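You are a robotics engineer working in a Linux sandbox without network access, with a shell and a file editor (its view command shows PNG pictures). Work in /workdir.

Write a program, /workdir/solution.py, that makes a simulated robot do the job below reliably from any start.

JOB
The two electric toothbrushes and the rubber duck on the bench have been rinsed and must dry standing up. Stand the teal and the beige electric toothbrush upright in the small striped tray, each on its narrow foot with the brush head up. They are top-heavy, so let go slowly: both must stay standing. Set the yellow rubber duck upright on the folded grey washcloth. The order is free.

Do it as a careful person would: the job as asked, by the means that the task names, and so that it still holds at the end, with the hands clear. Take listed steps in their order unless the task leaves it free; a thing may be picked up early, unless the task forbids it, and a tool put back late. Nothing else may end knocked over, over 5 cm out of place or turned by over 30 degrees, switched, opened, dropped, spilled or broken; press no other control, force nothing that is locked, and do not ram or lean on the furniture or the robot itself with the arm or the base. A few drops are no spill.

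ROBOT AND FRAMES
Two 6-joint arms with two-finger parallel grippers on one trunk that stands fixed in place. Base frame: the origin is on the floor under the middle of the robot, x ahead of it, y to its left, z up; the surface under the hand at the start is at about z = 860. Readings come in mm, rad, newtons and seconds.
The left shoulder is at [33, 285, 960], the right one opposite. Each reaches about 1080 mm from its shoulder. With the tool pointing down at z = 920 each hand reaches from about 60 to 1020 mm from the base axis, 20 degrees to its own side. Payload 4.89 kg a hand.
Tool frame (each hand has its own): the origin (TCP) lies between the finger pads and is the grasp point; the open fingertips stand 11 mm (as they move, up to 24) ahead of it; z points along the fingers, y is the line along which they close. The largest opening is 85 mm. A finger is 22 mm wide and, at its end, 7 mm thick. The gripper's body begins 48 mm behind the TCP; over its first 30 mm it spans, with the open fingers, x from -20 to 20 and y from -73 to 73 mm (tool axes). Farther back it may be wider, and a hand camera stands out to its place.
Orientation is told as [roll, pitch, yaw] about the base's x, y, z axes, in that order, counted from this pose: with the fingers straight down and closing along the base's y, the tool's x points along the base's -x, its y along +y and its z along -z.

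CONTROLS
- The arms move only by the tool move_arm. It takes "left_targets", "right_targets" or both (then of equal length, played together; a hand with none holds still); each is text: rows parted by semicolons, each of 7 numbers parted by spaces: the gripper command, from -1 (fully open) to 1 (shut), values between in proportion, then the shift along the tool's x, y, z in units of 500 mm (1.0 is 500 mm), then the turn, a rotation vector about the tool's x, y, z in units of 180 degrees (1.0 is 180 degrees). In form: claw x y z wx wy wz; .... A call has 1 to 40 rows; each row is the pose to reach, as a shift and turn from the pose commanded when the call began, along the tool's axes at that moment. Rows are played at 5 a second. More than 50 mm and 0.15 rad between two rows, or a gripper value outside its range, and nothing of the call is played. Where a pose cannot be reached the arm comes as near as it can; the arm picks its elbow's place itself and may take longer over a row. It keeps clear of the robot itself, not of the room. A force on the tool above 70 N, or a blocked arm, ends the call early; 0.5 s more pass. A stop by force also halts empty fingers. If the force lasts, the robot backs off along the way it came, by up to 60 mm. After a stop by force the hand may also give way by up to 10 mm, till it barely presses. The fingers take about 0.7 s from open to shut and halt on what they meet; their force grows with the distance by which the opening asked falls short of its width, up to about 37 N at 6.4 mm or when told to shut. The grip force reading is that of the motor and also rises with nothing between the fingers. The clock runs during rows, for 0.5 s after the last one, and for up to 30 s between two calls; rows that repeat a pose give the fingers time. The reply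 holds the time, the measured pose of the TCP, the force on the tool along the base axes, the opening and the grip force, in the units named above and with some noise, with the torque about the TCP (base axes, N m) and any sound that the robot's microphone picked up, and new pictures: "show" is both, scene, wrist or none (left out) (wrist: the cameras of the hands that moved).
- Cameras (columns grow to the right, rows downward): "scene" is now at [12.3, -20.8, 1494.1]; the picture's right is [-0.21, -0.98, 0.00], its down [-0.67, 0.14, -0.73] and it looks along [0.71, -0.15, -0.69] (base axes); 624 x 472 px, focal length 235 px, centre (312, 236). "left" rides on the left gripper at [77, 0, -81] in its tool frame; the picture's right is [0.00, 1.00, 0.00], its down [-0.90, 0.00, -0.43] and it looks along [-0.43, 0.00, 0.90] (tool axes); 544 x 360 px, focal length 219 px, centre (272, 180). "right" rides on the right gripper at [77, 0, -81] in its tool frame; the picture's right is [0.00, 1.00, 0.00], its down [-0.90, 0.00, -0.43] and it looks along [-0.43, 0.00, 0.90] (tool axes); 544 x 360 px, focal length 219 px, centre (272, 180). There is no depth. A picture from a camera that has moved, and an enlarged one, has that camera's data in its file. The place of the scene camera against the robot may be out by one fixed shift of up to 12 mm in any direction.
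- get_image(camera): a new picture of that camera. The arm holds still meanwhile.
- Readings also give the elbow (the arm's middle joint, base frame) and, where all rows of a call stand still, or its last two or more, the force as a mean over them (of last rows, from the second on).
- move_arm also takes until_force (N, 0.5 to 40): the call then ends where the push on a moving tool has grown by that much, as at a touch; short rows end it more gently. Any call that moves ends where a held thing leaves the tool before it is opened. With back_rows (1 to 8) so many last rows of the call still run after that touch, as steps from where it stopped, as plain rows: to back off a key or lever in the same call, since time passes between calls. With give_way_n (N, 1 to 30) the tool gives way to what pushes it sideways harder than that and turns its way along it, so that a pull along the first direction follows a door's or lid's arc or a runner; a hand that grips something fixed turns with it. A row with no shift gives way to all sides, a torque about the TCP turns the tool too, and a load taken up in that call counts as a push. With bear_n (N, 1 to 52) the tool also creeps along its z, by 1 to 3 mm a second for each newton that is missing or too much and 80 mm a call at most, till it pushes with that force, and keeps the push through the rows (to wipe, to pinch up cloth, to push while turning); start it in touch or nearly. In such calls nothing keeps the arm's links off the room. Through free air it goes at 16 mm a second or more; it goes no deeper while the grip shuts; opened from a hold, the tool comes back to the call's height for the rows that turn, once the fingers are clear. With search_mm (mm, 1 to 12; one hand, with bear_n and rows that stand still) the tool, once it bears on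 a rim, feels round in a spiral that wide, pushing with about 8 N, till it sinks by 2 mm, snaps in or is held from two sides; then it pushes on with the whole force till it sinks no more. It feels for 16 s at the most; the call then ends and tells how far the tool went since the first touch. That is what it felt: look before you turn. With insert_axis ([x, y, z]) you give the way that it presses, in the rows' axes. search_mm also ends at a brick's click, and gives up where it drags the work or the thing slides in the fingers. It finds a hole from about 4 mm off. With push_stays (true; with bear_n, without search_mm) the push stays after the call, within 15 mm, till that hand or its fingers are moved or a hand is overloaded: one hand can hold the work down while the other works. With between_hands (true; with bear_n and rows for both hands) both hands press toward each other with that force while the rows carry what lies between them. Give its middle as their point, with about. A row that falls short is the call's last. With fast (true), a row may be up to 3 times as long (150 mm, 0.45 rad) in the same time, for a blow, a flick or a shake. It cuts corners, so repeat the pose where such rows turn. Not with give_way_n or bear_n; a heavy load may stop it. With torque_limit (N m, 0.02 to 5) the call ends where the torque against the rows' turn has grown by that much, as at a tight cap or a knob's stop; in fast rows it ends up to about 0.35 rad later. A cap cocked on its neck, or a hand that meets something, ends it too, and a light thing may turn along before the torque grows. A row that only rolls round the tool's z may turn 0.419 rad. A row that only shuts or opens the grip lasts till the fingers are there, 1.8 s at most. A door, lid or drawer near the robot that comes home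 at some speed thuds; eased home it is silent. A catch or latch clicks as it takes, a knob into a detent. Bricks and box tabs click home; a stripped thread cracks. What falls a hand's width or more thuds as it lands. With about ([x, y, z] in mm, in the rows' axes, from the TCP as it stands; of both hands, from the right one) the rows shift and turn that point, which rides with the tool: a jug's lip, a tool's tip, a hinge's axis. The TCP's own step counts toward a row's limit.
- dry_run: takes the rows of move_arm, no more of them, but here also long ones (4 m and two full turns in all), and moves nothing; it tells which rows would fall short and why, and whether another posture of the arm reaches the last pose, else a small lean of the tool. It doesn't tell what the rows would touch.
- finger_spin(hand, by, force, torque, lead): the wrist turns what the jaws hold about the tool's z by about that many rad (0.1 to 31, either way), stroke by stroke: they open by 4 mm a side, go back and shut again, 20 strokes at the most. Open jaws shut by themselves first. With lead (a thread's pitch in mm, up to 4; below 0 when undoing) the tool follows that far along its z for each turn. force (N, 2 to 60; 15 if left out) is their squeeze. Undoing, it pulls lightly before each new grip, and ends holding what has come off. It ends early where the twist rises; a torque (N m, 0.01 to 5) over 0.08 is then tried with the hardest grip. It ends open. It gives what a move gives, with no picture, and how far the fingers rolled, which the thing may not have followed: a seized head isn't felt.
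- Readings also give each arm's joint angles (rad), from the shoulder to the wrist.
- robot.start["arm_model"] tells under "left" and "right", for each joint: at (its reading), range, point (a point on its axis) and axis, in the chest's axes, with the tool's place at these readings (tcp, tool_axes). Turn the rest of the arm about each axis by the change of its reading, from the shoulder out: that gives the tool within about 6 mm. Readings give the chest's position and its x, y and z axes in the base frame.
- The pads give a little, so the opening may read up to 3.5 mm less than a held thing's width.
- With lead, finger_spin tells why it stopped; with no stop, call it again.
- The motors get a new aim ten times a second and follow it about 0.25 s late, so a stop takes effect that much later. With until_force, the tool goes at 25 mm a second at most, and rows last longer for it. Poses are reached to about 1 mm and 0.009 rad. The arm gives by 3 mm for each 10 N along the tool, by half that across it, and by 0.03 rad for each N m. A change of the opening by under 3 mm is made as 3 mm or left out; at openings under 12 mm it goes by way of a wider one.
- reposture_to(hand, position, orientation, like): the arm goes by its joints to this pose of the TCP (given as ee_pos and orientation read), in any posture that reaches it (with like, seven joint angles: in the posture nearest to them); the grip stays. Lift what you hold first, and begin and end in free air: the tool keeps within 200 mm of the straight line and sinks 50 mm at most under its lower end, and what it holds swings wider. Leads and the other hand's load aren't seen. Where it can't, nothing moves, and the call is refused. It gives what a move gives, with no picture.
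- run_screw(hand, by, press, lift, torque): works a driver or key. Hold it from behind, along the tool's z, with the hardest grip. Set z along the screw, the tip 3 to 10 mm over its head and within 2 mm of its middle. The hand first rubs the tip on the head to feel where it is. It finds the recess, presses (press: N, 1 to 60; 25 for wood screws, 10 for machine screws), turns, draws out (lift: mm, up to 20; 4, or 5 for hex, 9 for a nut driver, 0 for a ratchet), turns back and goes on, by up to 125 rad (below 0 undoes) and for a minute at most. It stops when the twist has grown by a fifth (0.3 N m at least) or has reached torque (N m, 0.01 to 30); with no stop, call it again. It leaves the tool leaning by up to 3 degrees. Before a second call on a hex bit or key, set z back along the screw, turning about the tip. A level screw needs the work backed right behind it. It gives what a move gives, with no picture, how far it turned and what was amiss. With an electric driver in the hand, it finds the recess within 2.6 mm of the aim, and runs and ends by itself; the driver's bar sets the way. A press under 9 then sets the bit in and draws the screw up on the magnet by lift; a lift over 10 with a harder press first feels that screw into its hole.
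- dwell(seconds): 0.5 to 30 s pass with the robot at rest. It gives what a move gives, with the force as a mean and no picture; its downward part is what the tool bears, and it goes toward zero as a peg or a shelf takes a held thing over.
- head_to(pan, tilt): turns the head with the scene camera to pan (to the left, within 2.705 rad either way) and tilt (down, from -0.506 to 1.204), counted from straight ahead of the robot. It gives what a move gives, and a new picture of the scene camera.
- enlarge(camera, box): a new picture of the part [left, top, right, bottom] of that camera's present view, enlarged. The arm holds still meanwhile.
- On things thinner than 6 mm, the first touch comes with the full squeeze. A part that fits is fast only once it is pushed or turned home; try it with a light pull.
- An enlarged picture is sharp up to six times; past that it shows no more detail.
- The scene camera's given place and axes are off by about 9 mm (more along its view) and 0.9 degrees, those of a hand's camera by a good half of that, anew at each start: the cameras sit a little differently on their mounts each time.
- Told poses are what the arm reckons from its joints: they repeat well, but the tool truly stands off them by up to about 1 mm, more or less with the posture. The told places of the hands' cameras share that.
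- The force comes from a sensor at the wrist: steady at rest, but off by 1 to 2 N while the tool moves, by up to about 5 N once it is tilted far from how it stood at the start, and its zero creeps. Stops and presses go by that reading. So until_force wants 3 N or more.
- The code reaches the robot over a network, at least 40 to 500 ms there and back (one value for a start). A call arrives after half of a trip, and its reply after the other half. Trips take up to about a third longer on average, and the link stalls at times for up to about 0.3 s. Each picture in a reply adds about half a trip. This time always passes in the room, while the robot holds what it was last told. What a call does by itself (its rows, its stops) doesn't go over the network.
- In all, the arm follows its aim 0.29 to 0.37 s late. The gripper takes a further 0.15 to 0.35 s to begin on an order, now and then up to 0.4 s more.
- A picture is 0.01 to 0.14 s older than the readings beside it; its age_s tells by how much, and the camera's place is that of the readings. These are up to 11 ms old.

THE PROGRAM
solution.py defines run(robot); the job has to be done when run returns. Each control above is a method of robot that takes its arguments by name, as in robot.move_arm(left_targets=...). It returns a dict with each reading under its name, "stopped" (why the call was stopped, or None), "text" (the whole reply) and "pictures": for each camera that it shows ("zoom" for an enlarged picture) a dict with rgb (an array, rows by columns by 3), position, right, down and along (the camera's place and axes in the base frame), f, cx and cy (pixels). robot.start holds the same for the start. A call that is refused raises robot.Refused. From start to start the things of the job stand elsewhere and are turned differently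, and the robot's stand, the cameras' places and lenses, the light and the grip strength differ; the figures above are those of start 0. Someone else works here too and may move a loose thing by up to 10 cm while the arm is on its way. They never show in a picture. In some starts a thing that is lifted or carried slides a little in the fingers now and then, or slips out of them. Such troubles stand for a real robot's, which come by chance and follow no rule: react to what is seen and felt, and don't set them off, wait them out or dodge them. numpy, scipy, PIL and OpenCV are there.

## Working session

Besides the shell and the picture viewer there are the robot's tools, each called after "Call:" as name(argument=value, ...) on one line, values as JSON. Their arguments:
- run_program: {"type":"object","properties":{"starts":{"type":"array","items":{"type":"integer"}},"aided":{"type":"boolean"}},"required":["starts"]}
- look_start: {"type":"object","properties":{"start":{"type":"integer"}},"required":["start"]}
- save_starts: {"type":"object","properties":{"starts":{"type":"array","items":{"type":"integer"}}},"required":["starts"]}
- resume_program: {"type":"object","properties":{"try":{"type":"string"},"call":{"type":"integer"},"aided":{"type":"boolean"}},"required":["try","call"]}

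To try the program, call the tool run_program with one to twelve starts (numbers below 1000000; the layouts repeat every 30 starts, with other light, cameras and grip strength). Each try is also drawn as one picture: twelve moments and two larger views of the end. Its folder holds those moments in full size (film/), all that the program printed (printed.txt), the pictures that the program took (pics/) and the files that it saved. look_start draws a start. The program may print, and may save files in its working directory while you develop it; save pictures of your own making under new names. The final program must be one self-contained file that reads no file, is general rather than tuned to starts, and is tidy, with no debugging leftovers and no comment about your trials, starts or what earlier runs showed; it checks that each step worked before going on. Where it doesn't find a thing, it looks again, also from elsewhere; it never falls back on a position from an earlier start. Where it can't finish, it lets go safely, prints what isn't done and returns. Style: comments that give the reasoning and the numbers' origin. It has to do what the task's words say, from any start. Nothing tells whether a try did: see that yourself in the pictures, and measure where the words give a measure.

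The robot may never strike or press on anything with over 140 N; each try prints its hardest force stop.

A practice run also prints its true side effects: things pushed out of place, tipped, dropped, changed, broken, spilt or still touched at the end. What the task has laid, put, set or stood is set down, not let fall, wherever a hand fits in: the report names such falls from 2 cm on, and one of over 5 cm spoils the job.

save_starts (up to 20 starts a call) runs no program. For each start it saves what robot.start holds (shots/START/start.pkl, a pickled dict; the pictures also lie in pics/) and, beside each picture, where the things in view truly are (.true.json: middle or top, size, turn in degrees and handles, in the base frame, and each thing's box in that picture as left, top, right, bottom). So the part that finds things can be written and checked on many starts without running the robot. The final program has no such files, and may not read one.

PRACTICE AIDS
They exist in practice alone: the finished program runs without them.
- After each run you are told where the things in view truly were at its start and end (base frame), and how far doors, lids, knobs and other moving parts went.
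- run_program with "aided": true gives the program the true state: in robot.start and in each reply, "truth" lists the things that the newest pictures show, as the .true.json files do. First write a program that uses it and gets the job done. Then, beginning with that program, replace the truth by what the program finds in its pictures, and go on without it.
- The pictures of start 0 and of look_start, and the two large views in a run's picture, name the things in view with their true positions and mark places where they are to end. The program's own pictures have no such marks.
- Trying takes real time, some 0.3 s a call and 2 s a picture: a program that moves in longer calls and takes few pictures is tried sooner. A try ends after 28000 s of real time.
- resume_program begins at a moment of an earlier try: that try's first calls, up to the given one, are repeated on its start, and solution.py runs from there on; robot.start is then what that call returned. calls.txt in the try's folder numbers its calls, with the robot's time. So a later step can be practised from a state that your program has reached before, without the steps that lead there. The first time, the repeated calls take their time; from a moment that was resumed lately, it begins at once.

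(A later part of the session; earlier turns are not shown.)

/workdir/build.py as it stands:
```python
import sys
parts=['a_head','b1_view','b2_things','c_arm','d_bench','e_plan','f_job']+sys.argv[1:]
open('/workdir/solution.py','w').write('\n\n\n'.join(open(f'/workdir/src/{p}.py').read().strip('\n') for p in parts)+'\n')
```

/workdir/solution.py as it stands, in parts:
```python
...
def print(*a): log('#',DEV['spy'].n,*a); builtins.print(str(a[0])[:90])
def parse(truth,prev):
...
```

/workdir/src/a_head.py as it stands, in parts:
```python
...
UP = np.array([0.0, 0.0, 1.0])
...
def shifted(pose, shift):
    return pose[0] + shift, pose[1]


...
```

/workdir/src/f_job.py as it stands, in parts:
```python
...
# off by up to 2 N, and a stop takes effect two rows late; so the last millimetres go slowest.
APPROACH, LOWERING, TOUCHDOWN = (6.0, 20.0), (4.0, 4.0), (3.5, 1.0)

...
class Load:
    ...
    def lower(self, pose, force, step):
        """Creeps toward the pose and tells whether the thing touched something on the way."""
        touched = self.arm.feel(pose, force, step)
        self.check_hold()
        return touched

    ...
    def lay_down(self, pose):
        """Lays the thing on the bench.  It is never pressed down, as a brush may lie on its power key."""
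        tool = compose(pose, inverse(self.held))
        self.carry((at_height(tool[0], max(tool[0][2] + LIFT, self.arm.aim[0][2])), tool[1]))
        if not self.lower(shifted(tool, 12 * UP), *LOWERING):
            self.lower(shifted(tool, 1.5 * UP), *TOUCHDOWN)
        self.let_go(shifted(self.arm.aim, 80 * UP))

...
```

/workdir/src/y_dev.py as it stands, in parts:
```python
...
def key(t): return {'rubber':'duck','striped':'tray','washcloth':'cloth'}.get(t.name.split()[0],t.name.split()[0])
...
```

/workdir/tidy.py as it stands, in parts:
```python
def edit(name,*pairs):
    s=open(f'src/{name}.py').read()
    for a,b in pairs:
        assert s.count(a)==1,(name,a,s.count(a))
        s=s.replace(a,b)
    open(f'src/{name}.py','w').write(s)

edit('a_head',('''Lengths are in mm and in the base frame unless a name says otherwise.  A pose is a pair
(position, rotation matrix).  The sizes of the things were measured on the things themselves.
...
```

Call:
run_program(starts=[80,65], aided=true)

```text
start 80: the program ran to its end; ended at 356 s after 223 calls; force stops 0; side effects: none; picture: runs/021_start80/film.png
truly, at the start (base frame, mm): electric toothbrush middle [754.0, -80.0, 877.0], turned 90.0 degrees; trinket tray top [579.0, 29.0, 864.0], turned -144.0 degrees; electric toothbrush middle [711.0, 235.0, 877.0], turned 90.0 degrees; rubber duck middle [557.0, -220.0, 898.0], turned -32.0 degrees; folded washcloth middle [573.0, -501.0, 870.0], turned 82.0 degrees; striped tray middle [579.0, 29.0, 875.0], turned -144.0 degrees; press-on nail stand middle [805.0, -350.0, 872.0], turned 90.0 degrees; toothbrush middle [805.0, -550.0, 868.0], turned 92.0 degrees; comb middle [860.0, -550.0, 862.0], turned 92.0 degrees; press-on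 nail stand middle [885.0, -350.0, 872.0], turned 90.0 degrees; makeup brush middle [795.0, 241.0, 866.0], turned 88.0 degrees; rechargeable battery middle [805.0, 80.0, 867.0], turned 110.0 degrees; toothbrush head middle [822.0, 235.0, 880.0], turned 90.0 degrees; gel brush middle [805.0, -188.0, 865.0], turned 96.0 degrees; emery board middle [910.0, -550.0, 862.0], turned 92.0 degrees; makeup brush middle [845.0, 241.0, 866.0], turned 93.0 degrees
truly, at the end (base frame, mm): electric toothbrush middle [706.0, -80.0, 877.0], turned 90.0 degrees; trinket tray top [579.0, 29.0, 864.0], turned -144.0 degrees; electric toothbrush middle [677.0, 233.0, 877.0], turned 90.0 degrees; rubber duck middle [557.0, -220.0, 898.0], turned -32.0 degrees; folded washcloth middle [573.0, -501.0, 870.0], turned 82.0 degrees; toothbrush head middle [788.0, 233.0, 880.0], turned 90.0 degrees; makeup brush middle [796.0, 242.0, 866.0], turned 88.0 degrees; makeup brush middle [845.0, 241.0, 866.0], turned 93.0 degrees; rechargeable battery middle [805.0, 80.0, 867.0], turned 110.0 degrees; fizzy tablet middle [845.0, 370.0, 863.0], turned 90.0 degrees; striped tray middle [579.0, 29.0, 875.0], turned -144.0 degrees; rechargeable battery middle [850.0, 80.0, 867.0], turned 100.0 degrees; fizzy tablet middle [845.0, 410.0, 863.0], turned 90.0 degrees; dosing cup middle [925.0, 270.0, 888.0], turned 90.0 degrees; fizzy tablet middle [885.0, 370.0, 863.0], turned 90.0 degrees; rechargeable battery middle [895.0, 80.0, 867.0], turned 90.0 degrees
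truly, parts that move: nail lamp key slides from 0 (shut) to 2 (open) mm: -0 at the start, -0 to -0 on the way, -0 at the end; nails drawer slides from 0 (shut) to 285 (open) mm: 0 at the start, 0 to 0 on the way, 0 at the end; sunday lid turns from 0 (shut) to 120 (open) degrees: -0 at the start, -0 to -0 on the way, -0 at the end; saturday lid turns from 0 (shut) to 120 (open) degrees: -0 at the start, -0 to -0 on the way, -0 at the end; friday lid turns from 0 (shut) to 120 (open) degrees: -0 at the start, -0 to -0 on the way, -0 at the end; thursday lid turns from 0 (shut) to 120 (open) degrees: -0 at the start, -0 to -0 on the way, -0 at the end; wednesday lid turns from 0 (shut) to 120 (open) degrees: -0 at the start, -0 to -0 on the way, -0 at the end; tuesday lid turns from 0 (shut) to 120 (open) degrees: -0 at the start, -0 to -0 on the way, -0 at the end

start 65: the program ran to its end; ended at 401 s after 231 calls; force stops 0; side effects: none; picture: runs/021_start65/film.png
truly, at the start (base frame, mm): electric toothbrush middle [754.0, -30.0, 877.0], turned 90.0 degrees; trinket tray top [585.0, 87.0, 864.0], turned 166.0 degrees; electric toothbrush middle [711.0, 285.0, 877.0], turned 90.0 degrees; rubber duck middle [557.0, -127.0, 898.0], turned 162.0 degrees; folded washcloth middle [558.0, -398.0, 870.0], turned -141.0 degrees; press-on nail stand middle [805.0, -300.0, 872.0], turned 90.0 degrees; striped tray middle [585.0, 87.0, 875.0], turned 166.0 degrees; toothbrush middle [805.0, -500.0, 868.0], turned 92.0 degrees; press-on nail stand middle [885.0, -300.0, 872.0], turned 90.0 degrees; gel brush middle [805.0, -138.0, 865.0], turned 96.0 degrees; comb middle [860.0, -500.0, 862.0], turned 92.0 degrees; gel polish pot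 middle [895.0, -180.0, 869.0], turned 90.0 degrees; makeup brush middle [795.0, 291.0, 866.0], turned 88.0 degrees; emery board middle [910.0, -500.0, 862.0], turned 92.0 degrees; rechargeable battery middle [805.0, 130.0, 867.0], turned 110.0 degrees; toothbrush head middle [822.0, 285.0, 880.0], turned 90.0 degrees
truly, at the end (base frame, mm): electric toothbrush middle [705.0, -29.0, 877.0], turned 90.0 degrees; trinket tray top [585.0, 87.0, 864.0], turned 166.0 degrees; electric toothbrush middle [663.0, 286.0, 877.0], turned 90.0 degrees; rubber duck middle [557.0, -127.0, 898.0], turned 162.0 degrees; folded washcloth middle [558.0, -398.0, 870.0], turned -141.0 degrees; toothbrush head middle [775.0, 286.0, 880.0], turned 90.0 degrees; makeup brush middle [795.0, 291.0, 866.0], turned 88.0 degrees; makeup brush middle [845.0, 291.0, 866.0], turned 93.0 degrees; striped tray middle [585.0, 87.0, 875.0], turned 166.0 degrees; rechargeable battery middle [805.0, 130.0, 867.0], turned 110.0 degrees; fizzy tablet middle [845.0, 420.0, 863.0], turned 90.0 degrees; rechargeable battery middle [850.0, 130.0, 867.0], turned 100.0 degrees; fizzy tablet middle [845.0, 460.0, 863.0], turned 90.0 degrees; dosing cup middle [925.0, 320.0, 888.0], turned 90.0 degrees; fizzy tablet middle [885.0, 420.0, 863.0], turned 90.0 degrees; rechargeable battery middle [895.0, 130.0, 867.0], turned 90.0 degrees
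truly, parts that move: nail lamp key slides from 0 (shut) to 2 (open) mm: -0 at the start, -0 to -0 on the way, -0 at the end; nails drawer slides from 0 (shut) to 285 (open) mm: 0 at the start, 0 to 0 on the way, 0 at the end; sunday lid turns from 0 (shut) to 120 (open) degrees: -0 at the start, -0 to -0 on the way, -0 at the end; saturday lid turns from 0 (shut) to 120 (open) degrees: -0 at the start, -0 to -0 on the way, -0 at the end; friday lid turns from 0 (shut) to 120 (open) degrees: -0 at the start, -0 to -0 on the way, -0 at the end; thursday lid turns from 0 (shut) to 120 (open) degrees: -0 at the start, -0 to -0 on the way, -0 at the end; wednesday lid turns from 0 (shut) to 120 (open) degrees: -0 at the start, -0 to -0 on the way, -0 at the end; tuesday lid turns from 0 (shut) to 120 (open) degrees: -0 at the start, -0 to -0 on the way, -0 at the end
```

```bash
cd /workdir && grep -h -e WEIGH -e heard -e SB -e Error runs/021*/log.txt | cut -c1-220; grep -m1 -A26 "^time" runs/021_start80/log.txt | cut -c1-160
```

```text
WEIGH beige right cost 16 lean -0 open 60 s 72 0.5 gap 5.9 -1.60 0.00 0.20 0.20 0.60
   # 22 heard: click, click
WEIGH beige right cost 16 lean -0 open 60 s 72 0.9 gap -1.1 -0.90 0.00 -0.10 -0.20 0.10 0.00 0.20 0.40 0.30 -0.30 -0.60 -0.20 -0.20 0.90 2.70
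WEIGH beige right cost 16 lean -0 open 60 s 72 1.5 gap -0.4 -1.00 0.00 0.00 -0.10 0.10 -0.10 -0.10 0.00 -0.20 -0.70 -0.70 -0.60 0.60 2.80
WEIGH beige right cost 15 lean -0 open 60 s 72 2.5 gap -1.8 -0.90 0.00 -0.40 0.20 -0.10 0.10 -0.10 0.00 0.20 0.10 0.00 0.10 0.30 2.40 2.30 4.80
WEIGH teal left cost 13 lean -0 open 60 s 72 0.5 gap -0.4 -0.60 0.00 -0.30 -0.20 0.00 -0.10 -0.30 -0.30 -0.30 -0.40 -0.10 -0.40 -0.20 0.60
WEIGH teal left cost 13 lean -0 open 60 s 72 0.9 gap -1.1 -0.50 0.00 -0.10 -0.10 -0.30 -0.30 -0.10 -0.30 -0.10 -0.10 -0.30 -0.40 0.20 0.50 3.50
WEIGH teal left cost 13 lean -0 open 60 s 72 1.5 gap -1.1 -0.50 0.00 0.00 -0.30 -0.20 -0.30 -0.40 -0.50 -0.50 -0.30 -0.20 -0.10 0.70 0.40 2.90
WEIGH teal left cost 13 lean -0 open 60 s 72 2.5 gap -1.1 -1.10 0.00 0.10 0.20 0.00 0.00 0.00 0.10 0.20 0.00 0.10 0.20 0.70 1.40 3.40
WEIGH beige right cost 15 lean -0 open 60 s 72 0.5 gap 1.0 -1.00 0.00 -0.30 -0.20 -0.10 0.10 -0.10 0.00 -0.20 -0.10 0.30 0.60
WEIGH beige right cost 15 lean -0 open 60 s 72 0.9 gap -0.4 -0.80 0.00 0.10 -0.10 0.20 0.10 0.30 0.00 0.10 0.00 0.20 -0.20 0.80 1.10
WEIGH beige right cost 15 lean -0 open 60 s 72 1.5 gap -1.1 -0.80 0.00 0.20 0.30 0.30 0.10 0.20 0.30 0.30 0.40 0.10 0.20 0.30 1.20 3.10
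WEIGH beige right cost 15 lean -0 open 60 s 72 2.5 gap -1.1 -0.70 0.00 0.10 0.20 -0.10 0.10 0.10 -0.20 0.00 0.00 0.20 0.30 0.60 0.90 3.10
WEIGH teal left cost 14 lean -0 open 60 s 72 0.5 gap -0.4 -0.70 0.00 0.10 0.10 -0.40 -0.10 -0.30 -0.70 -0.70 -0.50 -0.40 -0.30 0.20 3.00
WEIGH teal left cost 13 lean 0 open 60 s 72 0.9 gap -0.4 -0.80 0.00 0.10 -0.10 -0.70 -0.50 -0.40 0.00 -0.60 -0.60 -0.60 -0.70 0.50 2.10
   # 187 heard: click
SB stopped in row 3 (left hand): the held thing left the tool
WEIGH teal left cost 13 lean 0 open 60 s 72 2.5 gap -0.4 -0.80 0.00 -0.20 -0.20 -0.40 -0.30 0.10 -0.60 -0.50 -0.20 -0.60 -0.30 0.00 2.60
time: 49.0
left_ee_pos: [329.8, 560.0, 1149.9]
left_orientation: [0.0, 0.0, 0.002]
left_wrist_force: [0.7, -0.3, 0.1]
left_mean force: [0.65, -0.29, 0.02]
left_ft_torque: [0.03, 0.1, 0.0]
left_opening: 85.1
left_gripper_force: 0.2
left_joint angles: [-0.935, -0.527, 0.0, 1.932, 1.405, 1.571, -0.934]
left_elbow: [-61.1, 243.9, 1326.9]
right_ee_pos: [739.1, -80.2, 889.0]
right_orientation: [0.0, -0.025, 0.0]
right_wrist_force: [-0.1, 0.4, -0.4]
right_mean force: [-0.04, 0.15, -0.53]
right_ft_torque: [-0.07, -0.01, 0.0]
right_opening: 27.2
right_gripper_force: 36.9
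right_joint angles: [0.288, 0.721, 0.0, 1.244, 1.988, 1.576, 0.288]
right_elbow: [327.0, -334.0, 1279.1]
right joints allow a turn about the tool's z of: [2.618, -3.316]
chest position: [-0.1, -0.0, 960.0]
chest axes: [[1.0, 0.0, 0.0], [0.0, 1.0, 0.0], [0.0, 0.0, 1.0]]
head pan, tilt: [-0.08, 0.749]
WEIGH beige right cost 15 lean -0 open 60 s 72 0.5 gap 1.0 -1.00 0.00 -0.30 -0.20 -0.10 0.10 -0.10 0.00 -0.20 -0.10 0.30 0.60
30 L.let_go 0.0s [667.1 -79.9 882.3] heading 0
32 J.look_down_on 0.1s duck [-0 0 -0] 2 | beige [ 0 -1 -0] 0.1 | teal [ 1 -0 -0] 2.4 | tray [ 1 -0 0] -0 | cloth [ 0 -3 0] -0 missing []
33 J.gauge 0.1s beige [-0 -1 -0] 0.1 z 876
```

```bash
cd /workdir && cat > ed4.py <<'E'
exec(open('tidy.py').read().split("edit('a_head'")[0])
edit('f_job',
('APPROACH, LOWERING, TOUCHDOWN = (6.0, 20.0), (4.0, 4.0), (3.5, 1.0)','APPROACH, LOWERING, TOUCHDOWN, LAYING = (6.0, 20.0), (4.0, 4.0), (3.5, 1.0), (3.5, 0.4)'),
('"""Lays the thing on the bench.  It is never pressed down, as a brush may lie on its power key."""',
 '"""Lays the thing on the bench with neither a fall nor a push, as a brush may lie on its power key."""'),
('self.lower(shifted(tool, 1.5 * UP), *TOUCHDOWN)','self.lower(tool, *LAYING)'))
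E
python3 ed4.py && python3 build.py y_dev && awk 'length>115{print FILENAME": "FNR}' src/[a-f]*.py
```

```text
(no output)
```

Call:
run_program(starts=[65,70,74,80,81,82,83,84], aided=true)

```text
start 65: the program ran to its end; ended at 185 s after 102 calls; force stops 0; side effects: none; picture: runs/022_start65/film.png
truly, at the start (base frame, mm): electric toothbrush middle [754.0, -30.0, 877.0], turned 90.0 degrees; trinket tray top [585.0, 87.0, 864.0], turned 166.0 degrees; electric toothbrush middle [711.0, 285.0, 877.0], turned 90.0 degrees; rubber duck middle [557.0, -127.0, 898.0], turned 162.0 degrees; folded washcloth middle [558.0, -398.0, 870.0], turned -141.0 degrees; press-on nail stand middle [805.0, -300.0, 872.0], turned 90.0 degrees; striped tray middle [585.0, 87.0, 875.0], turned 166.0 degrees; toothbrush middle [805.0, -500.0, 868.0], turned 92.0 degrees; press-on nail stand middle [885.0, -300.0, 872.0], turned 90.0 degrees; gel brush middle [805.0, -138.0, 865.0], turned 96.0 degrees; comb middle [860.0, -500.0, 862.0], turned 92.0 degrees; gel polish pot middle [895.0, -180.0, 869.0], turned 90.0 degrees; makeup brush middle [795.0, 291.0, 866.0], turned 88.0 degrees; emery board middle [910.0, -500.0, 862.0], turned 92.0 degrees; rechargeable battery middle [805.0, 130.0, 867.0], turned 110.0 degrees; toothbrush head middle [822.0, 285.0, 880.0], turned 90.0 degrees
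truly, at the end (base frame, mm): electric toothbrush middle [614.0, 60.0, 939.0], turned 130.0 degrees; trinket tray top [585.0, 87.0, 864.0], turned 166.0 degrees; electric toothbrush middle [556.0, 115.0, 939.0], turned 51.0 degrees; rubber duck middle [557.0, -396.0, 919.0], turned 162.0 degrees; folded washcloth middle [558.0, -398.0, 870.0], turned -141.0 degrees
truly, parts that move: nails drawer slides from 0 (shut) to 285 (open) mm: 0 at the start, 0 to 0 on the way, 0 at the end; dental drawer slides from 0 (shut) to 285 (open) mm: 0 at the start, 0 to 0 on the way, 0 at the end; nail lamp key slides from 0 (shut) to 2 (open) mm: -0 at the start, -0 to -0 on the way, -0 at the end; toothbrush power key slides from 0 (shut) to 2 (open) mm: 0.2 at the start, -0 to 0.2 on the way, -0 at the end; sunday lid turns from 0 (shut) to 120 (open) degrees: -0 at the start, -0 to -0 on the way, -0 at the end; saturday lid turns from 0 (shut) to 120 (open) degrees: -0 at the start, -0 to -0 on the way, -0 at the end; friday lid turns from 0 (shut) to 120 (open) degrees: -0 at the start, -0 to -0 on the way, -0 at the end; thursday lid turns from 0 (shut) to 120 (open) degrees: -0 at the start, -0 to -0 on the way, -0 at the end

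start 70: the program ran to its end; ended at 178 s after 102 calls; force stops 0; side effects: none; picture: runs/022_start70/film.png
truly, at the start (base frame, mm): electric toothbrush middle [754.0, 20.0, 877.0], turned 90.0 degrees; trinket tray top [687.0, 189.0, 864.0], turned 136.0 degrees; electric toothbrush middle [711.0, 335.0, 877.0], turned 90.0 degrees; rubber duck middle [549.0, -60.0, 898.0], turned -88.0 degrees; folded washcloth middle [576.0, -250.0, 870.0], turned 37.0 degrees; press-on nail stand middle [805.0, -250.0, 872.0], turned 90.0 degrees; gel brush middle [805.0, -88.0, 865.0], turned 96.0 degrees; striped tray middle [687.0, 189.0, 875.0], turned 136.0 degrees; press-on nail stand middle [885.0, -250.0, 872.0], turned 90.0 degrees; gel polish pot middle [895.0, -130.0, 869.0], turned 90.0 degrees; toothbrush middle [805.0, -450.0, 868.0], turned 92.0 degrees; makeup brush middle [795.0, 341.0, 866.0], turned 88.0 degrees; comb middle [860.0, -450.0, 862.0], turned 92.0 degrees
truly, at the end (base frame, mm): electric toothbrush middle [698.0, 150.0, 939.0], turned 50.0 degrees; trinket tray top [687.0, 189.0, 864.0], turned 136.0 degrees; electric toothbrush middle [676.0, 227.0, 939.0], turned 50.0 degrees; rubber duck middle [574.0, -255.0, 919.0], turned -89.0 degrees; folded washcloth middle [576.0, -250.0, 870.0], turned 36.0 degrees
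truly, parts that move: nails drawer slides from 0 (shut) to 285 (open) mm: 0 at the start, 0 to 0 on the way, 0 at the end; dental drawer slides from 0 (shut) to 285 (open) mm: 0 at the start, 0 to 0 on the way, 0 at the end; sunday lid turns from 0 (shut) to 120 (open) degrees: -0 at the start, -0 to -0 on the way, -0 at the end; saturday lid turns from 0 (shut) to 120 (open) degrees: -0 at the start, -0 to -0 on the way, -0 at the end; friday lid turns from 0 (shut) to 120 (open) degrees: -0 at the start, -0 to -0 on the way, -0 at the end; thursday lid turns from 0 (shut) to 120 (open) degrees: -0 at the start, -0 to -0 on the way, -0 at the end; wednesday lid turns from 0 (shut) to 120 (open) degrees: -0 at the start, -0 to -0 on the way, -0 at the end; tuesday lid turns from 0 (shut) to 120 (open) degrees: -0 at the start, -0 to -0 on the way, -0 at the end

start 74: the program ran to its end; ended at 205 s after 102 calls; force stops 0; side effects: none; picture: runs/022_start74/film.png
truly, at the start (base frame, mm): electric toothbrush middle [754.0, 20.0, 877.0], turned 90.0 degrees; trinket tray top [571.0, 142.0, 864.0], turned -143.0 degrees; electric toothbrush middle [711.0, 335.0, 877.0], turned 90.0 degrees; rubber duck middle [560.0, -24.0, 898.0], turned -57.0 degrees; folded washcloth middle [683.0, -288.0, 870.0], turned 152.0 degrees; press-on nail stand middle [805.0, -250.0, 872.0], turned 90.0 degrees; toothbrush middle [805.0, -450.0, 868.0], turned 92.0 degrees; striped tray middle [571.0, 142.0, 875.0], turned -143.0 degrees; press-on nail stand middle [885.0, -250.0, 872.0], turned 90.0 degrees; comb middle [860.0, -450.0, 862.0], turned 92.0 degrees; gel brush middle [805.0, -87.0, 865.0], turned 96.0 degrees; gel polish pot middle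 [895.0, -130.0, 869.0], turned 90.0 degrees; emery board middle [910.0, -450.0, 862.0], turned 92.0 degrees; makeup brush middle [795.0, 342.0, 866.0], turned 88.0 degrees; gold bangle middle [815.0, -630.0, 864.0], turned 90.0 degrees; toothbrush head middle [822.0, 335.0, 880.0], turned 90.0 degrees
truly, at the end (base frame, mm): electric toothbrush middle [556.0, 105.0, 939.0], turned 30.0 degrees; trinket tray top [571.0, 142.0, 864.0], turned -143.0 degrees; electric toothbrush middle [583.0, 181.0, 939.0], turned 50.0 degrees; rubber duck middle [685.0, -285.0, 919.0], turned -57.0 degrees; folded washcloth middle [683.0, -288.0, 870.0], turned 152.0 degrees
truly, parts that move: nails drawer slides from 0 (shut) to 285 (open) mm: 0 at the start, 0 to 0 on the way, 0 at the end; dental drawer slides from 0 (shut) to 285 (open) mm: 0 at the start, 0 to 0 on the way, 0 at the end; uv start key slides from 0 (shut) to 2 (open) mm: -0 at the start, -0 to -0 on the way, -0 at the end; brush washer switch turns from -8 (shut) to 8 (open) degrees: -8 at the start, -8 to -8 on the way, -8 at the end; sunday lid turns from 0 (shut) to 120 (open) degrees: -0 at the start, -0 to -0 on the way, -0 at the end; saturday lid turns from 0 (shut) to 120 (open) degrees: -0 at the start, -0 to -0 on the way, -0 at the end; friday lid turns from 0 (shut) to 120 (open) degrees: -0 at the start, -0 to -0 on the way, -0 at the end; thursday lid turns from 0 (shut) to 120 (open) degrees: -0 at the start, -0 to -0 on the way, -0 at the end

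start 80: the program ran to its end; ended at 161 s after 101 calls; force stops 0; side effects: none; picture: runs/022_start80/film.png
truly, at the start (base frame, mm): electric toothbrush middle [754.0, -80.0, 877.0], turned 90.0 degrees; trinket tray top [579.0, 29.0, 864.0], turned -144.0 degrees; electric toothbrush middle [711.0, 235.0, 877.0], turned 90.0 degrees; rubber duck middle [557.0, -220.0, 898.0], turned -32.0 degrees; folded washcloth middle [573.0, -501.0, 870.0], turned 82.0 degrees; striped tray middle [579.0, 29.0, 875.0], turned -144.0 degrees; press-on nail stand middle [805.0, -350.0, 872.0], turned 90.0 degrees; toothbrush middle [805.0, -550.0, 868.0], turned 92.0 degrees; comb middle [860.0, -550.0, 862.0], turned 92.0 degrees; press-on nail stand middle [885.0, -350.0, 872.0], turned 90.0 degrees; makeup brush middle [795.0, 241.0, 866.0], turned 88.0 degrees; rechargeable battery middle [805.0, 80.0, 867.0], turned 110.0 degrees; toothbrush head middle [822.0, 235.0, 880.0], turned 90.0 degrees; gel brush middle [805.0, -188.0, 865.0], turned 96.0 degrees; emery board middle [910.0, -550.0, 862.0], turned 92.0 degrees; makeup brush middle [845.0, 241.0, 866.0], turned 93.0 degrees
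truly, at the end (base frame, mm): electric toothbrush middle [564.0, -7.0, 939.0], turned 130.0 degrees; trinket tray top [579.0, 29.0, 864.0], turned -144.0 degrees; electric toothbrush middle [594.0, 65.0, 939.0], turned 51.0 degrees; rubber duck middle [575.0, -501.0, 919.0], turned -32.0 degrees; folded washcloth middle [573.0, -501.0, 870.0], turned 82.0 degrees
truly, parts that move: nails drawer slides from 0 (shut) to 285 (open) mm: 0 at the start, 0 to 0 on the way, 0 at the end; dental drawer slides from 0 (shut) to 285 (open) mm: 0 at the start, 0 to 0 on the way, 0 at the end; nail lamp key slides from 0 (shut) to 2 (open) mm: -0 at the start, -0 to -0 on the way, -0 at the end; toothbrush power key slides from 0 (shut) to 2 (open) mm: 0.2 at the start, -0 to 0.2 on the way, -0 at the end; sunday lid turns from 0 (shut) to 120 (open) degrees: -0 at the start, -0 to -0 on the way, -0 at the end; saturday lid turns from 0 (shut) to 120 (open) degrees: -0 at the start, -0 to -0 on the way, -0 at the end; friday lid turns from 0 (shut) to 120 (open) degrees: -0 at the start, -0 to -0 on the way, -0 at the end; thursday lid turns from 0 (shut) to 120 (open) degrees: -0 at the start, -0 to -0 on the way, -0 at the end
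Setback: the beige toothbrush slipped out.

start 81: the program ran to its end; ended at 160 s after 105 calls; force stops 0; side effects: none; picture: runs/022_start81/film.png
truly, at the start (base frame, mm): electric toothbrush middle [804.0, -30.0, 877.0], turned 90.0 degrees; trinket tray top [744.0, 89.0, 864.0], turned -46.0 degrees; electric toothbrush middle [761.0, 285.0, 877.0], turned 90.0 degrees; rubber duck middle [747.0, -144.0, 898.0], turned -10.0 degrees; folded washcloth middle [670.0, -444.0, 870.0], turned 148.0 degrees; striped tray middle [744.0, 89.0, 875.0], turned -46.0 degrees; rechargeable battery middle [855.0, 130.0, 867.0], turned 110.0 degrees; makeup brush middle [845.0, 291.0, 866.0], turned 88.0 degrees; toothbrush head middle [872.0, 285.0, 880.0], turned 90.0 degrees; rechargeable battery middle [900.0, 130.0, 867.0], turned 100.0 degrees; makeup brush middle [895.0, 291.0, 866.0], turned 93.0 degrees
truly, at the end (base frame, mm): electric toothbrush middle [753.0, 50.0, 939.0], turned 131.0 degrees; trinket tray top [744.0, 89.0, 864.0], turned -46.0 degrees; electric toothbrush middle [734.0, 129.0, 939.0], turned 50.0 degrees; rubber duck middle [673.0, -442.0, 919.0], turned -10.0 degrees; folded washcloth middle [670.0, -444.0, 870.0], turned 148.0 degrees
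truly, parts that move: nail lamp key slides from 0 (shut) to 2 (open) mm: -0 at the start, -0 to -0 on the way, -0 at the end; nails drawer slides from 0 (shut) to 285 (open) mm: 0 at the start, 0 to 0 on the way, 0 at the end; dental drawer slides from 0 (shut) to 285 (open) mm: 0 at the start, 0 to 0 on the way, 0 at the end; toothbrush power key slides from 0 (shut) to 2 (open) mm: 0.2 at the start, -0 to 0.2 on the way, -0 at the end; sunday lid turns from 0 (shut) to 120 (open) degrees: -0 at the start, -0 to -0 on the way, -0 at the end; saturday lid turns from 0 (shut) to 120 (open) degrees: -0 at the start, -0 to -0 on the way, -0 at the end; friday lid turns from 0 (shut) to 120 (open) degrees: -0 at the start, -0 to -0 on the way, -0 at the end; thursday lid turns from 0 (shut) to 120 (open) degrees: -0 at the start, -0 to -0 on the way, -0 at the end

start 82: the program ran to its end; ended at 183 s after 105 calls; force stops 0; side effects: none; picture: runs/022_start82/film.png
truly, at the start (base frame, mm): electric toothbrush middle [804.0, -30.0, 877.0], turned 90.0 degrees; trinket tray top [680.0, 144.0, 864.0], turned -34.0 degrees; electric toothbrush middle [761.0, 285.0, 877.0], turned 90.0 degrees; rubber duck middle [645.0, -71.0, 898.0], turned -105.0 degrees; folded washcloth middle [725.0, -286.0, 870.0], turned -95.0 degrees; striped tray middle [680.0, 144.0, 875.0], turned -34.0 degrees; rechargeable battery middle [855.0, 130.0, 867.0], turned 110.0 degrees; makeup brush middle [845.0, 291.0, 866.0], turned 88.0 degrees; toothbrush head middle [872.0, 285.0, 880.0], turned 90.0 degrees; rechargeable battery middle [900.0, 130.0, 867.0], turned 100.0 degrees; makeup brush middle [895.0, 291.0, 866.0], turned 93.0 degrees; press-on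 nail stand middle [855.0, -300.0, 872.0], turned 90.0 degrees; gel brush middle [855.0, -138.0, 865.0], turned 96.0 degrees
truly, at the end (base frame, mm): electric toothbrush middle [696.0, 108.0, 939.0], turned 130.0 degrees; trinket tray top [680.0, 144.0, 864.0], turned -34.0 degrees; electric toothbrush middle [661.0, 180.0, 939.0], turned 51.0 degrees; rubber duck middle [721.0, -287.0, 919.0], turned -105.0 degrees; folded washcloth middle [725.0, -286.0, 870.0], turned -95.0 degrees
truly, parts that move: nails drawer slides from 0 (shut) to 285 (open) mm: 0 at the start, 0 to 0 on the way, 0 at the end; toothbrush power key slides from 0 (shut) to 2 (open) mm: 0.2 at the start, -0 to 0.2 on the way, -0 at the end; dental drawer slides from 0 (shut) to 285 (open) mm: 0 at the start, 0 to 0 on the way, 0 at the end; nail lamp key slides from 0 (shut) to 2 (open) mm: -0 at the start, -0 to -0 on the way, -0 at the end; sunday lid turns from 0 (shut) to 120 (open) degrees: -0 at the start, -0 to -0 on the way, -0 at the end; saturday lid turns from 0 (shut) to 120 (open) degrees: -0 at the start, -0 to -0 on the way, -0 at the end; friday lid turns from 0 (shut) to 120 (open) degrees: -0 at the start, -0 to -0 on the way, -0 at the end; thursday lid turns from 0 (shut) to 120 (open) degrees: -0 at the start, -0 to -0 on the way, -0 at the end

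start 83: the program ran to its end; ended at 154 s after 93 calls; force stops 0; side effects: none; picture: runs/022_start83/film.png
truly, at the start (base frame, mm): electric toothbrush middle [704.0, -30.0, 877.0], turned 90.0 degrees; trinket tray top [652.0, 110.0, 864.0], turned -117.0 degrees; electric toothbrush middle [661.0, 285.0, 877.0], turned 90.0 degrees; rubber duck middle [526.0, -51.0, 898.0], turned 139.0 degrees; folded washcloth middle [629.0, -262.0, 870.0], turned -21.0 degrees; toothbrush head middle [772.0, 285.0, 880.0], turned 90.0 degrees; makeup brush middle [745.0, 291.0, 866.0], turned 88.0 degrees; makeup brush middle [795.0, 291.0, 866.0], turned 93.0 degrees; press-on nail stand middle [755.0, -300.0, 872.0], turned 90.0 degrees; striped tray middle [652.0, 110.0, 875.0], turned -117.0 degrees; rechargeable battery middle [755.0, 130.0, 867.0], turned 110.0 degrees; fizzy tablet middle [795.0, 420.0, 863.0], turned 90.0 degrees; rechargeable battery middle [800.0, 130.0, 867.0], turned 100.0 degrees; gel brush middle [755.0, -138.0, 865.0], turned 96.0 degrees; dosing cup middle [875.0, 320.0, 888.0], turned 90.0 degrees; fizzy tablet middle [795.0, 460.0, 863.0], turned 90.0 degrees
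truly, at the end (base frame, mm): electric toothbrush middle [656.0, 73.0, 939.0], turned 130.0 degrees; trinket tray top [652.0, 110.0, 864.0], turned -117.0 degrees; electric toothbrush middle [649.0, 148.0, 939.0], turned 52.0 degrees; rubber duck middle [624.0, -261.0, 919.0], turned 143.0 degrees; folded washcloth middle [629.0, -262.0, 870.0], turned -21.0 degrees
truly, parts that move: nails drawer slides from 0 (shut) to 285 (open) mm: 0 at the start, 0 to 0 on the way, 0 at the end; toothbrush power key slides from 0 (shut) to 2 (open) mm: 0.2 at the start, -0 to 0.2 on the way, -0 at the end; nail lamp key slides from 0 (shut) to 2 (open) mm: -0 at the start, -0 to -0 on the way, -0 at the end; sunday lid turns from 0 (shut) to 120 (open) degrees: -0 at the start, -0 to -0 on the way, -0 at the end; saturday lid turns from 0 (shut) to 120 (open) degrees: -0 at the start, -0 to -0 on the way, -0 at the end; friday lid turns from 0 (shut) to 120 (open) degrees: -0 at the start, -0 to -0 on the way, -0 at the end; thursday lid turns from 0 (shut) to 120 (open) degrees: -0 at the start, -0 to -0 on the way, -0 at the end; wednesday lid turns from 0 (shut) to 120 (open) degrees: -0 at the start, -0 to -0 on the way, -0 at the end
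Setback: the rubber duck is not where it was.

start 84: the program ran to its end; ended at 195 s after 105 calls; force stops 0; side effects: none; picture: runs/022_start84/film.png
truly, at the start (base frame, mm): electric toothbrush middle [754.0, -80.0, 877.0], turned 90.0 degrees; trinket tray top [666.0, 97.0, 864.0], turned 29.0 degrees; electric toothbrush middle [711.0, 235.0, 877.0], turned 90.0 degrees; rubber duck middle [542.0, -45.0, 898.0], turned -109.0 degrees; folded washcloth middle [648.0, -227.0, 870.0], turned -134.0 degrees; striped tray middle [666.0, 97.0, 875.0], turned 29.0 degrees; gel brush middle [805.0, -188.0, 865.0], turned 96.0 degrees; makeup brush middle [795.0, 241.0, 866.0], turned 88.0 degrees; toothbrush head middle [822.0, 235.0, 880.0], turned 90.0 degrees; press-on nail stand middle [805.0, -350.0, 872.0], turned 90.0 degrees; makeup brush middle [845.0, 241.0, 866.0], turned 93.0 degrees; rechargeable battery middle [805.0, 80.0, 867.0], turned 110.0 degrees; toothbrush head middle [866.0, -80.0, 880.0], turned 90.0 degrees; fizzy tablet middle [845.0, 370.0, 863.0], turned 90.0 degrees; sunday lid middle [799.0, 497.0, 888.0], turned to -0.0 degrees (shut 0.0, open 120.0); fizzy tablet middle [845.0, 410.0, 863.0], turned 90.0 degrees
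truly, at the end (base frame, mm): electric toothbrush middle [645.0, 63.0, 939.0], turned 130.0 degrees; trinket tray top [666.0, 97.0, 864.0], turned 29.0 degrees; electric toothbrush middle [686.0, 132.0, 939.0], turned 50.0 degrees; rubber duck middle [644.0, -228.0, 919.0], turned -109.0 degrees; folded washcloth middle [648.0, -227.0, 870.0], turned -134.0 degrees
truly, parts that move: sunday lid turns from 0 (shut) to 120 (open) degrees: -0 at the start, -0 to -0 on the way, -0 at the end; nails drawer slides from 0 (shut) to 285 (open) mm: 0 at the start, 0 to 0 on the way, 0 at the end; nail lamp key slides from 0 (shut) to 2 (open) mm: -0 at the start, -0 to -0 on the way, -0 at the end; toothbrush power key slides from 0 (shut) to 2 (open) mm: 0.2 at the start, -0 to 0.2 on the way, -0 at the end; saturday lid turns from 0 (shut) to 120 (open) degrees: -0 at the start, -0 to -0 on the way, -0 at the end; friday lid turns from 0 (shut) to 120 (open) degrees: -0 at the start, -0 to -0 on the way, -0 at the end; thursday lid turns from 0 (shut) to 120 (open) degrees: -0 at the start, -0 to -0 on the way, -0 at the end; wednesday lid turns from 0 (shut) to 120 (open) degrees: -0 at the start, -0 to -0 on the way, -0 at the end
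```

```bash
cd /workdir && grep -e P.relay -e heard -e Setback -e Error runs/022*/log.txt | cut -c6-170
```

```text
022_start65/log.txt:31 P.relay 0.5s 35 right cost 16 lean -0 open 60 s 72 [-60. -20.   0.] 0
022_start70/log.txt:31 P.relay 0.5s 29 left cost 16 lean -0 open 60 s 72 [-60.   0.   0.] 0
022_start74/log.txt:31 P.relay 0.6s 34 left cost 16 lean -0 open 60 s 72 [-40.  40.   0.] 0
022_start80/log.txt:31 P.relay 0.4s 32 right cost 15 lean -0 open 60 s 72 [-40.   0.   0.] 0
022_start80/log.txt:   # 39 heard: click
022_start80/log.txt:   # 40 heard: click
022_start80/log.txt:# 42 Setback: the beige toothbrush slipped out.
022_start81/log.txt:34 P.relay 1.0s 29 right cost 17 lean -0 open 60 s 72 [-100.  -40.    0.] 0
022_start82/log.txt:34 P.relay 0.8s 31 right cost 17 lean 0 open 60 s 72 [-120.   20.    0.] 0
022_start83/log.txt:# 11 Setback: the rubber duck is not where it was.
022_start84/log.txt:34 P.relay 0.4s 31 right cost 15 lean -0 open 60 s 72 [-20. -20.   0.] 0
```

```bash
cd /workdir && python3 build.py && wc -l solution.py && python3 - <<'E'
import ast,re,collections
src=open('solution.py').read(); t=ast.parse(src)
names=collections.Counter(re.findall(r'[A-Za-z_]\w*',re.sub(r'#.*','',src)))
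for n in ast.walk(t):
    if isinstance(n,(ast.FunctionDef,ast.ClassDef)) and names[n.name]<2 and not n.name.startswith('__'): print('unused',n.name)
    if isinstance(n,ast.Name) and isinstance(n.ctx,ast.Store) and names[n.id]<2: print('unused var',n.id)
    if isinstance(n,ast.Attribute) and isinstance(n.ctx,ast.Store) and names[n.attr]<2: print('unused attr',n.attr)
    if isinstance(n,ast.alias) and names[n.asname or n.name]<2: print('unused import',n.name)
import solution
E
grep -n -i -E "truth|open\(|pickle|trial|earlier|\brun[s ]|start [0-9]|debug|TODO" solution.py; awk 'length>115' solution.py; grep -n -A3 -E '^$' solution.py | grep -c xxxx; python3 - <<'E'
import re
s=open('/workdir/solution.py').read()
print(len(re.findall(r'\n\n\n\n',s)),len(re.findall(r'\n\n\n    ',s)),len(re.findall(r' +\n',s)))
E
```

```text
1592 solution.py
110:                for trial in (x + move, x - move):
111:                    value = score(trial)
113:                        x, best = trial, value
339:    run = np.append(0, np.cumsum(np.linalg.norm(np.diff(ring, axis=0), axis=1)))
358:    longest = 0             # which of its axes runs along its length
563:    """Its origin is the middle of the foot, and z runs toward the head."""
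601:    """Its origin is under its middle, and x runs toward the beak."""
647:    """Its origin is under its middle, and x runs along the longer sides."""
1322:        """Runs the step.  Returns the setback that ended it, or None."""
0
0 0 0
```

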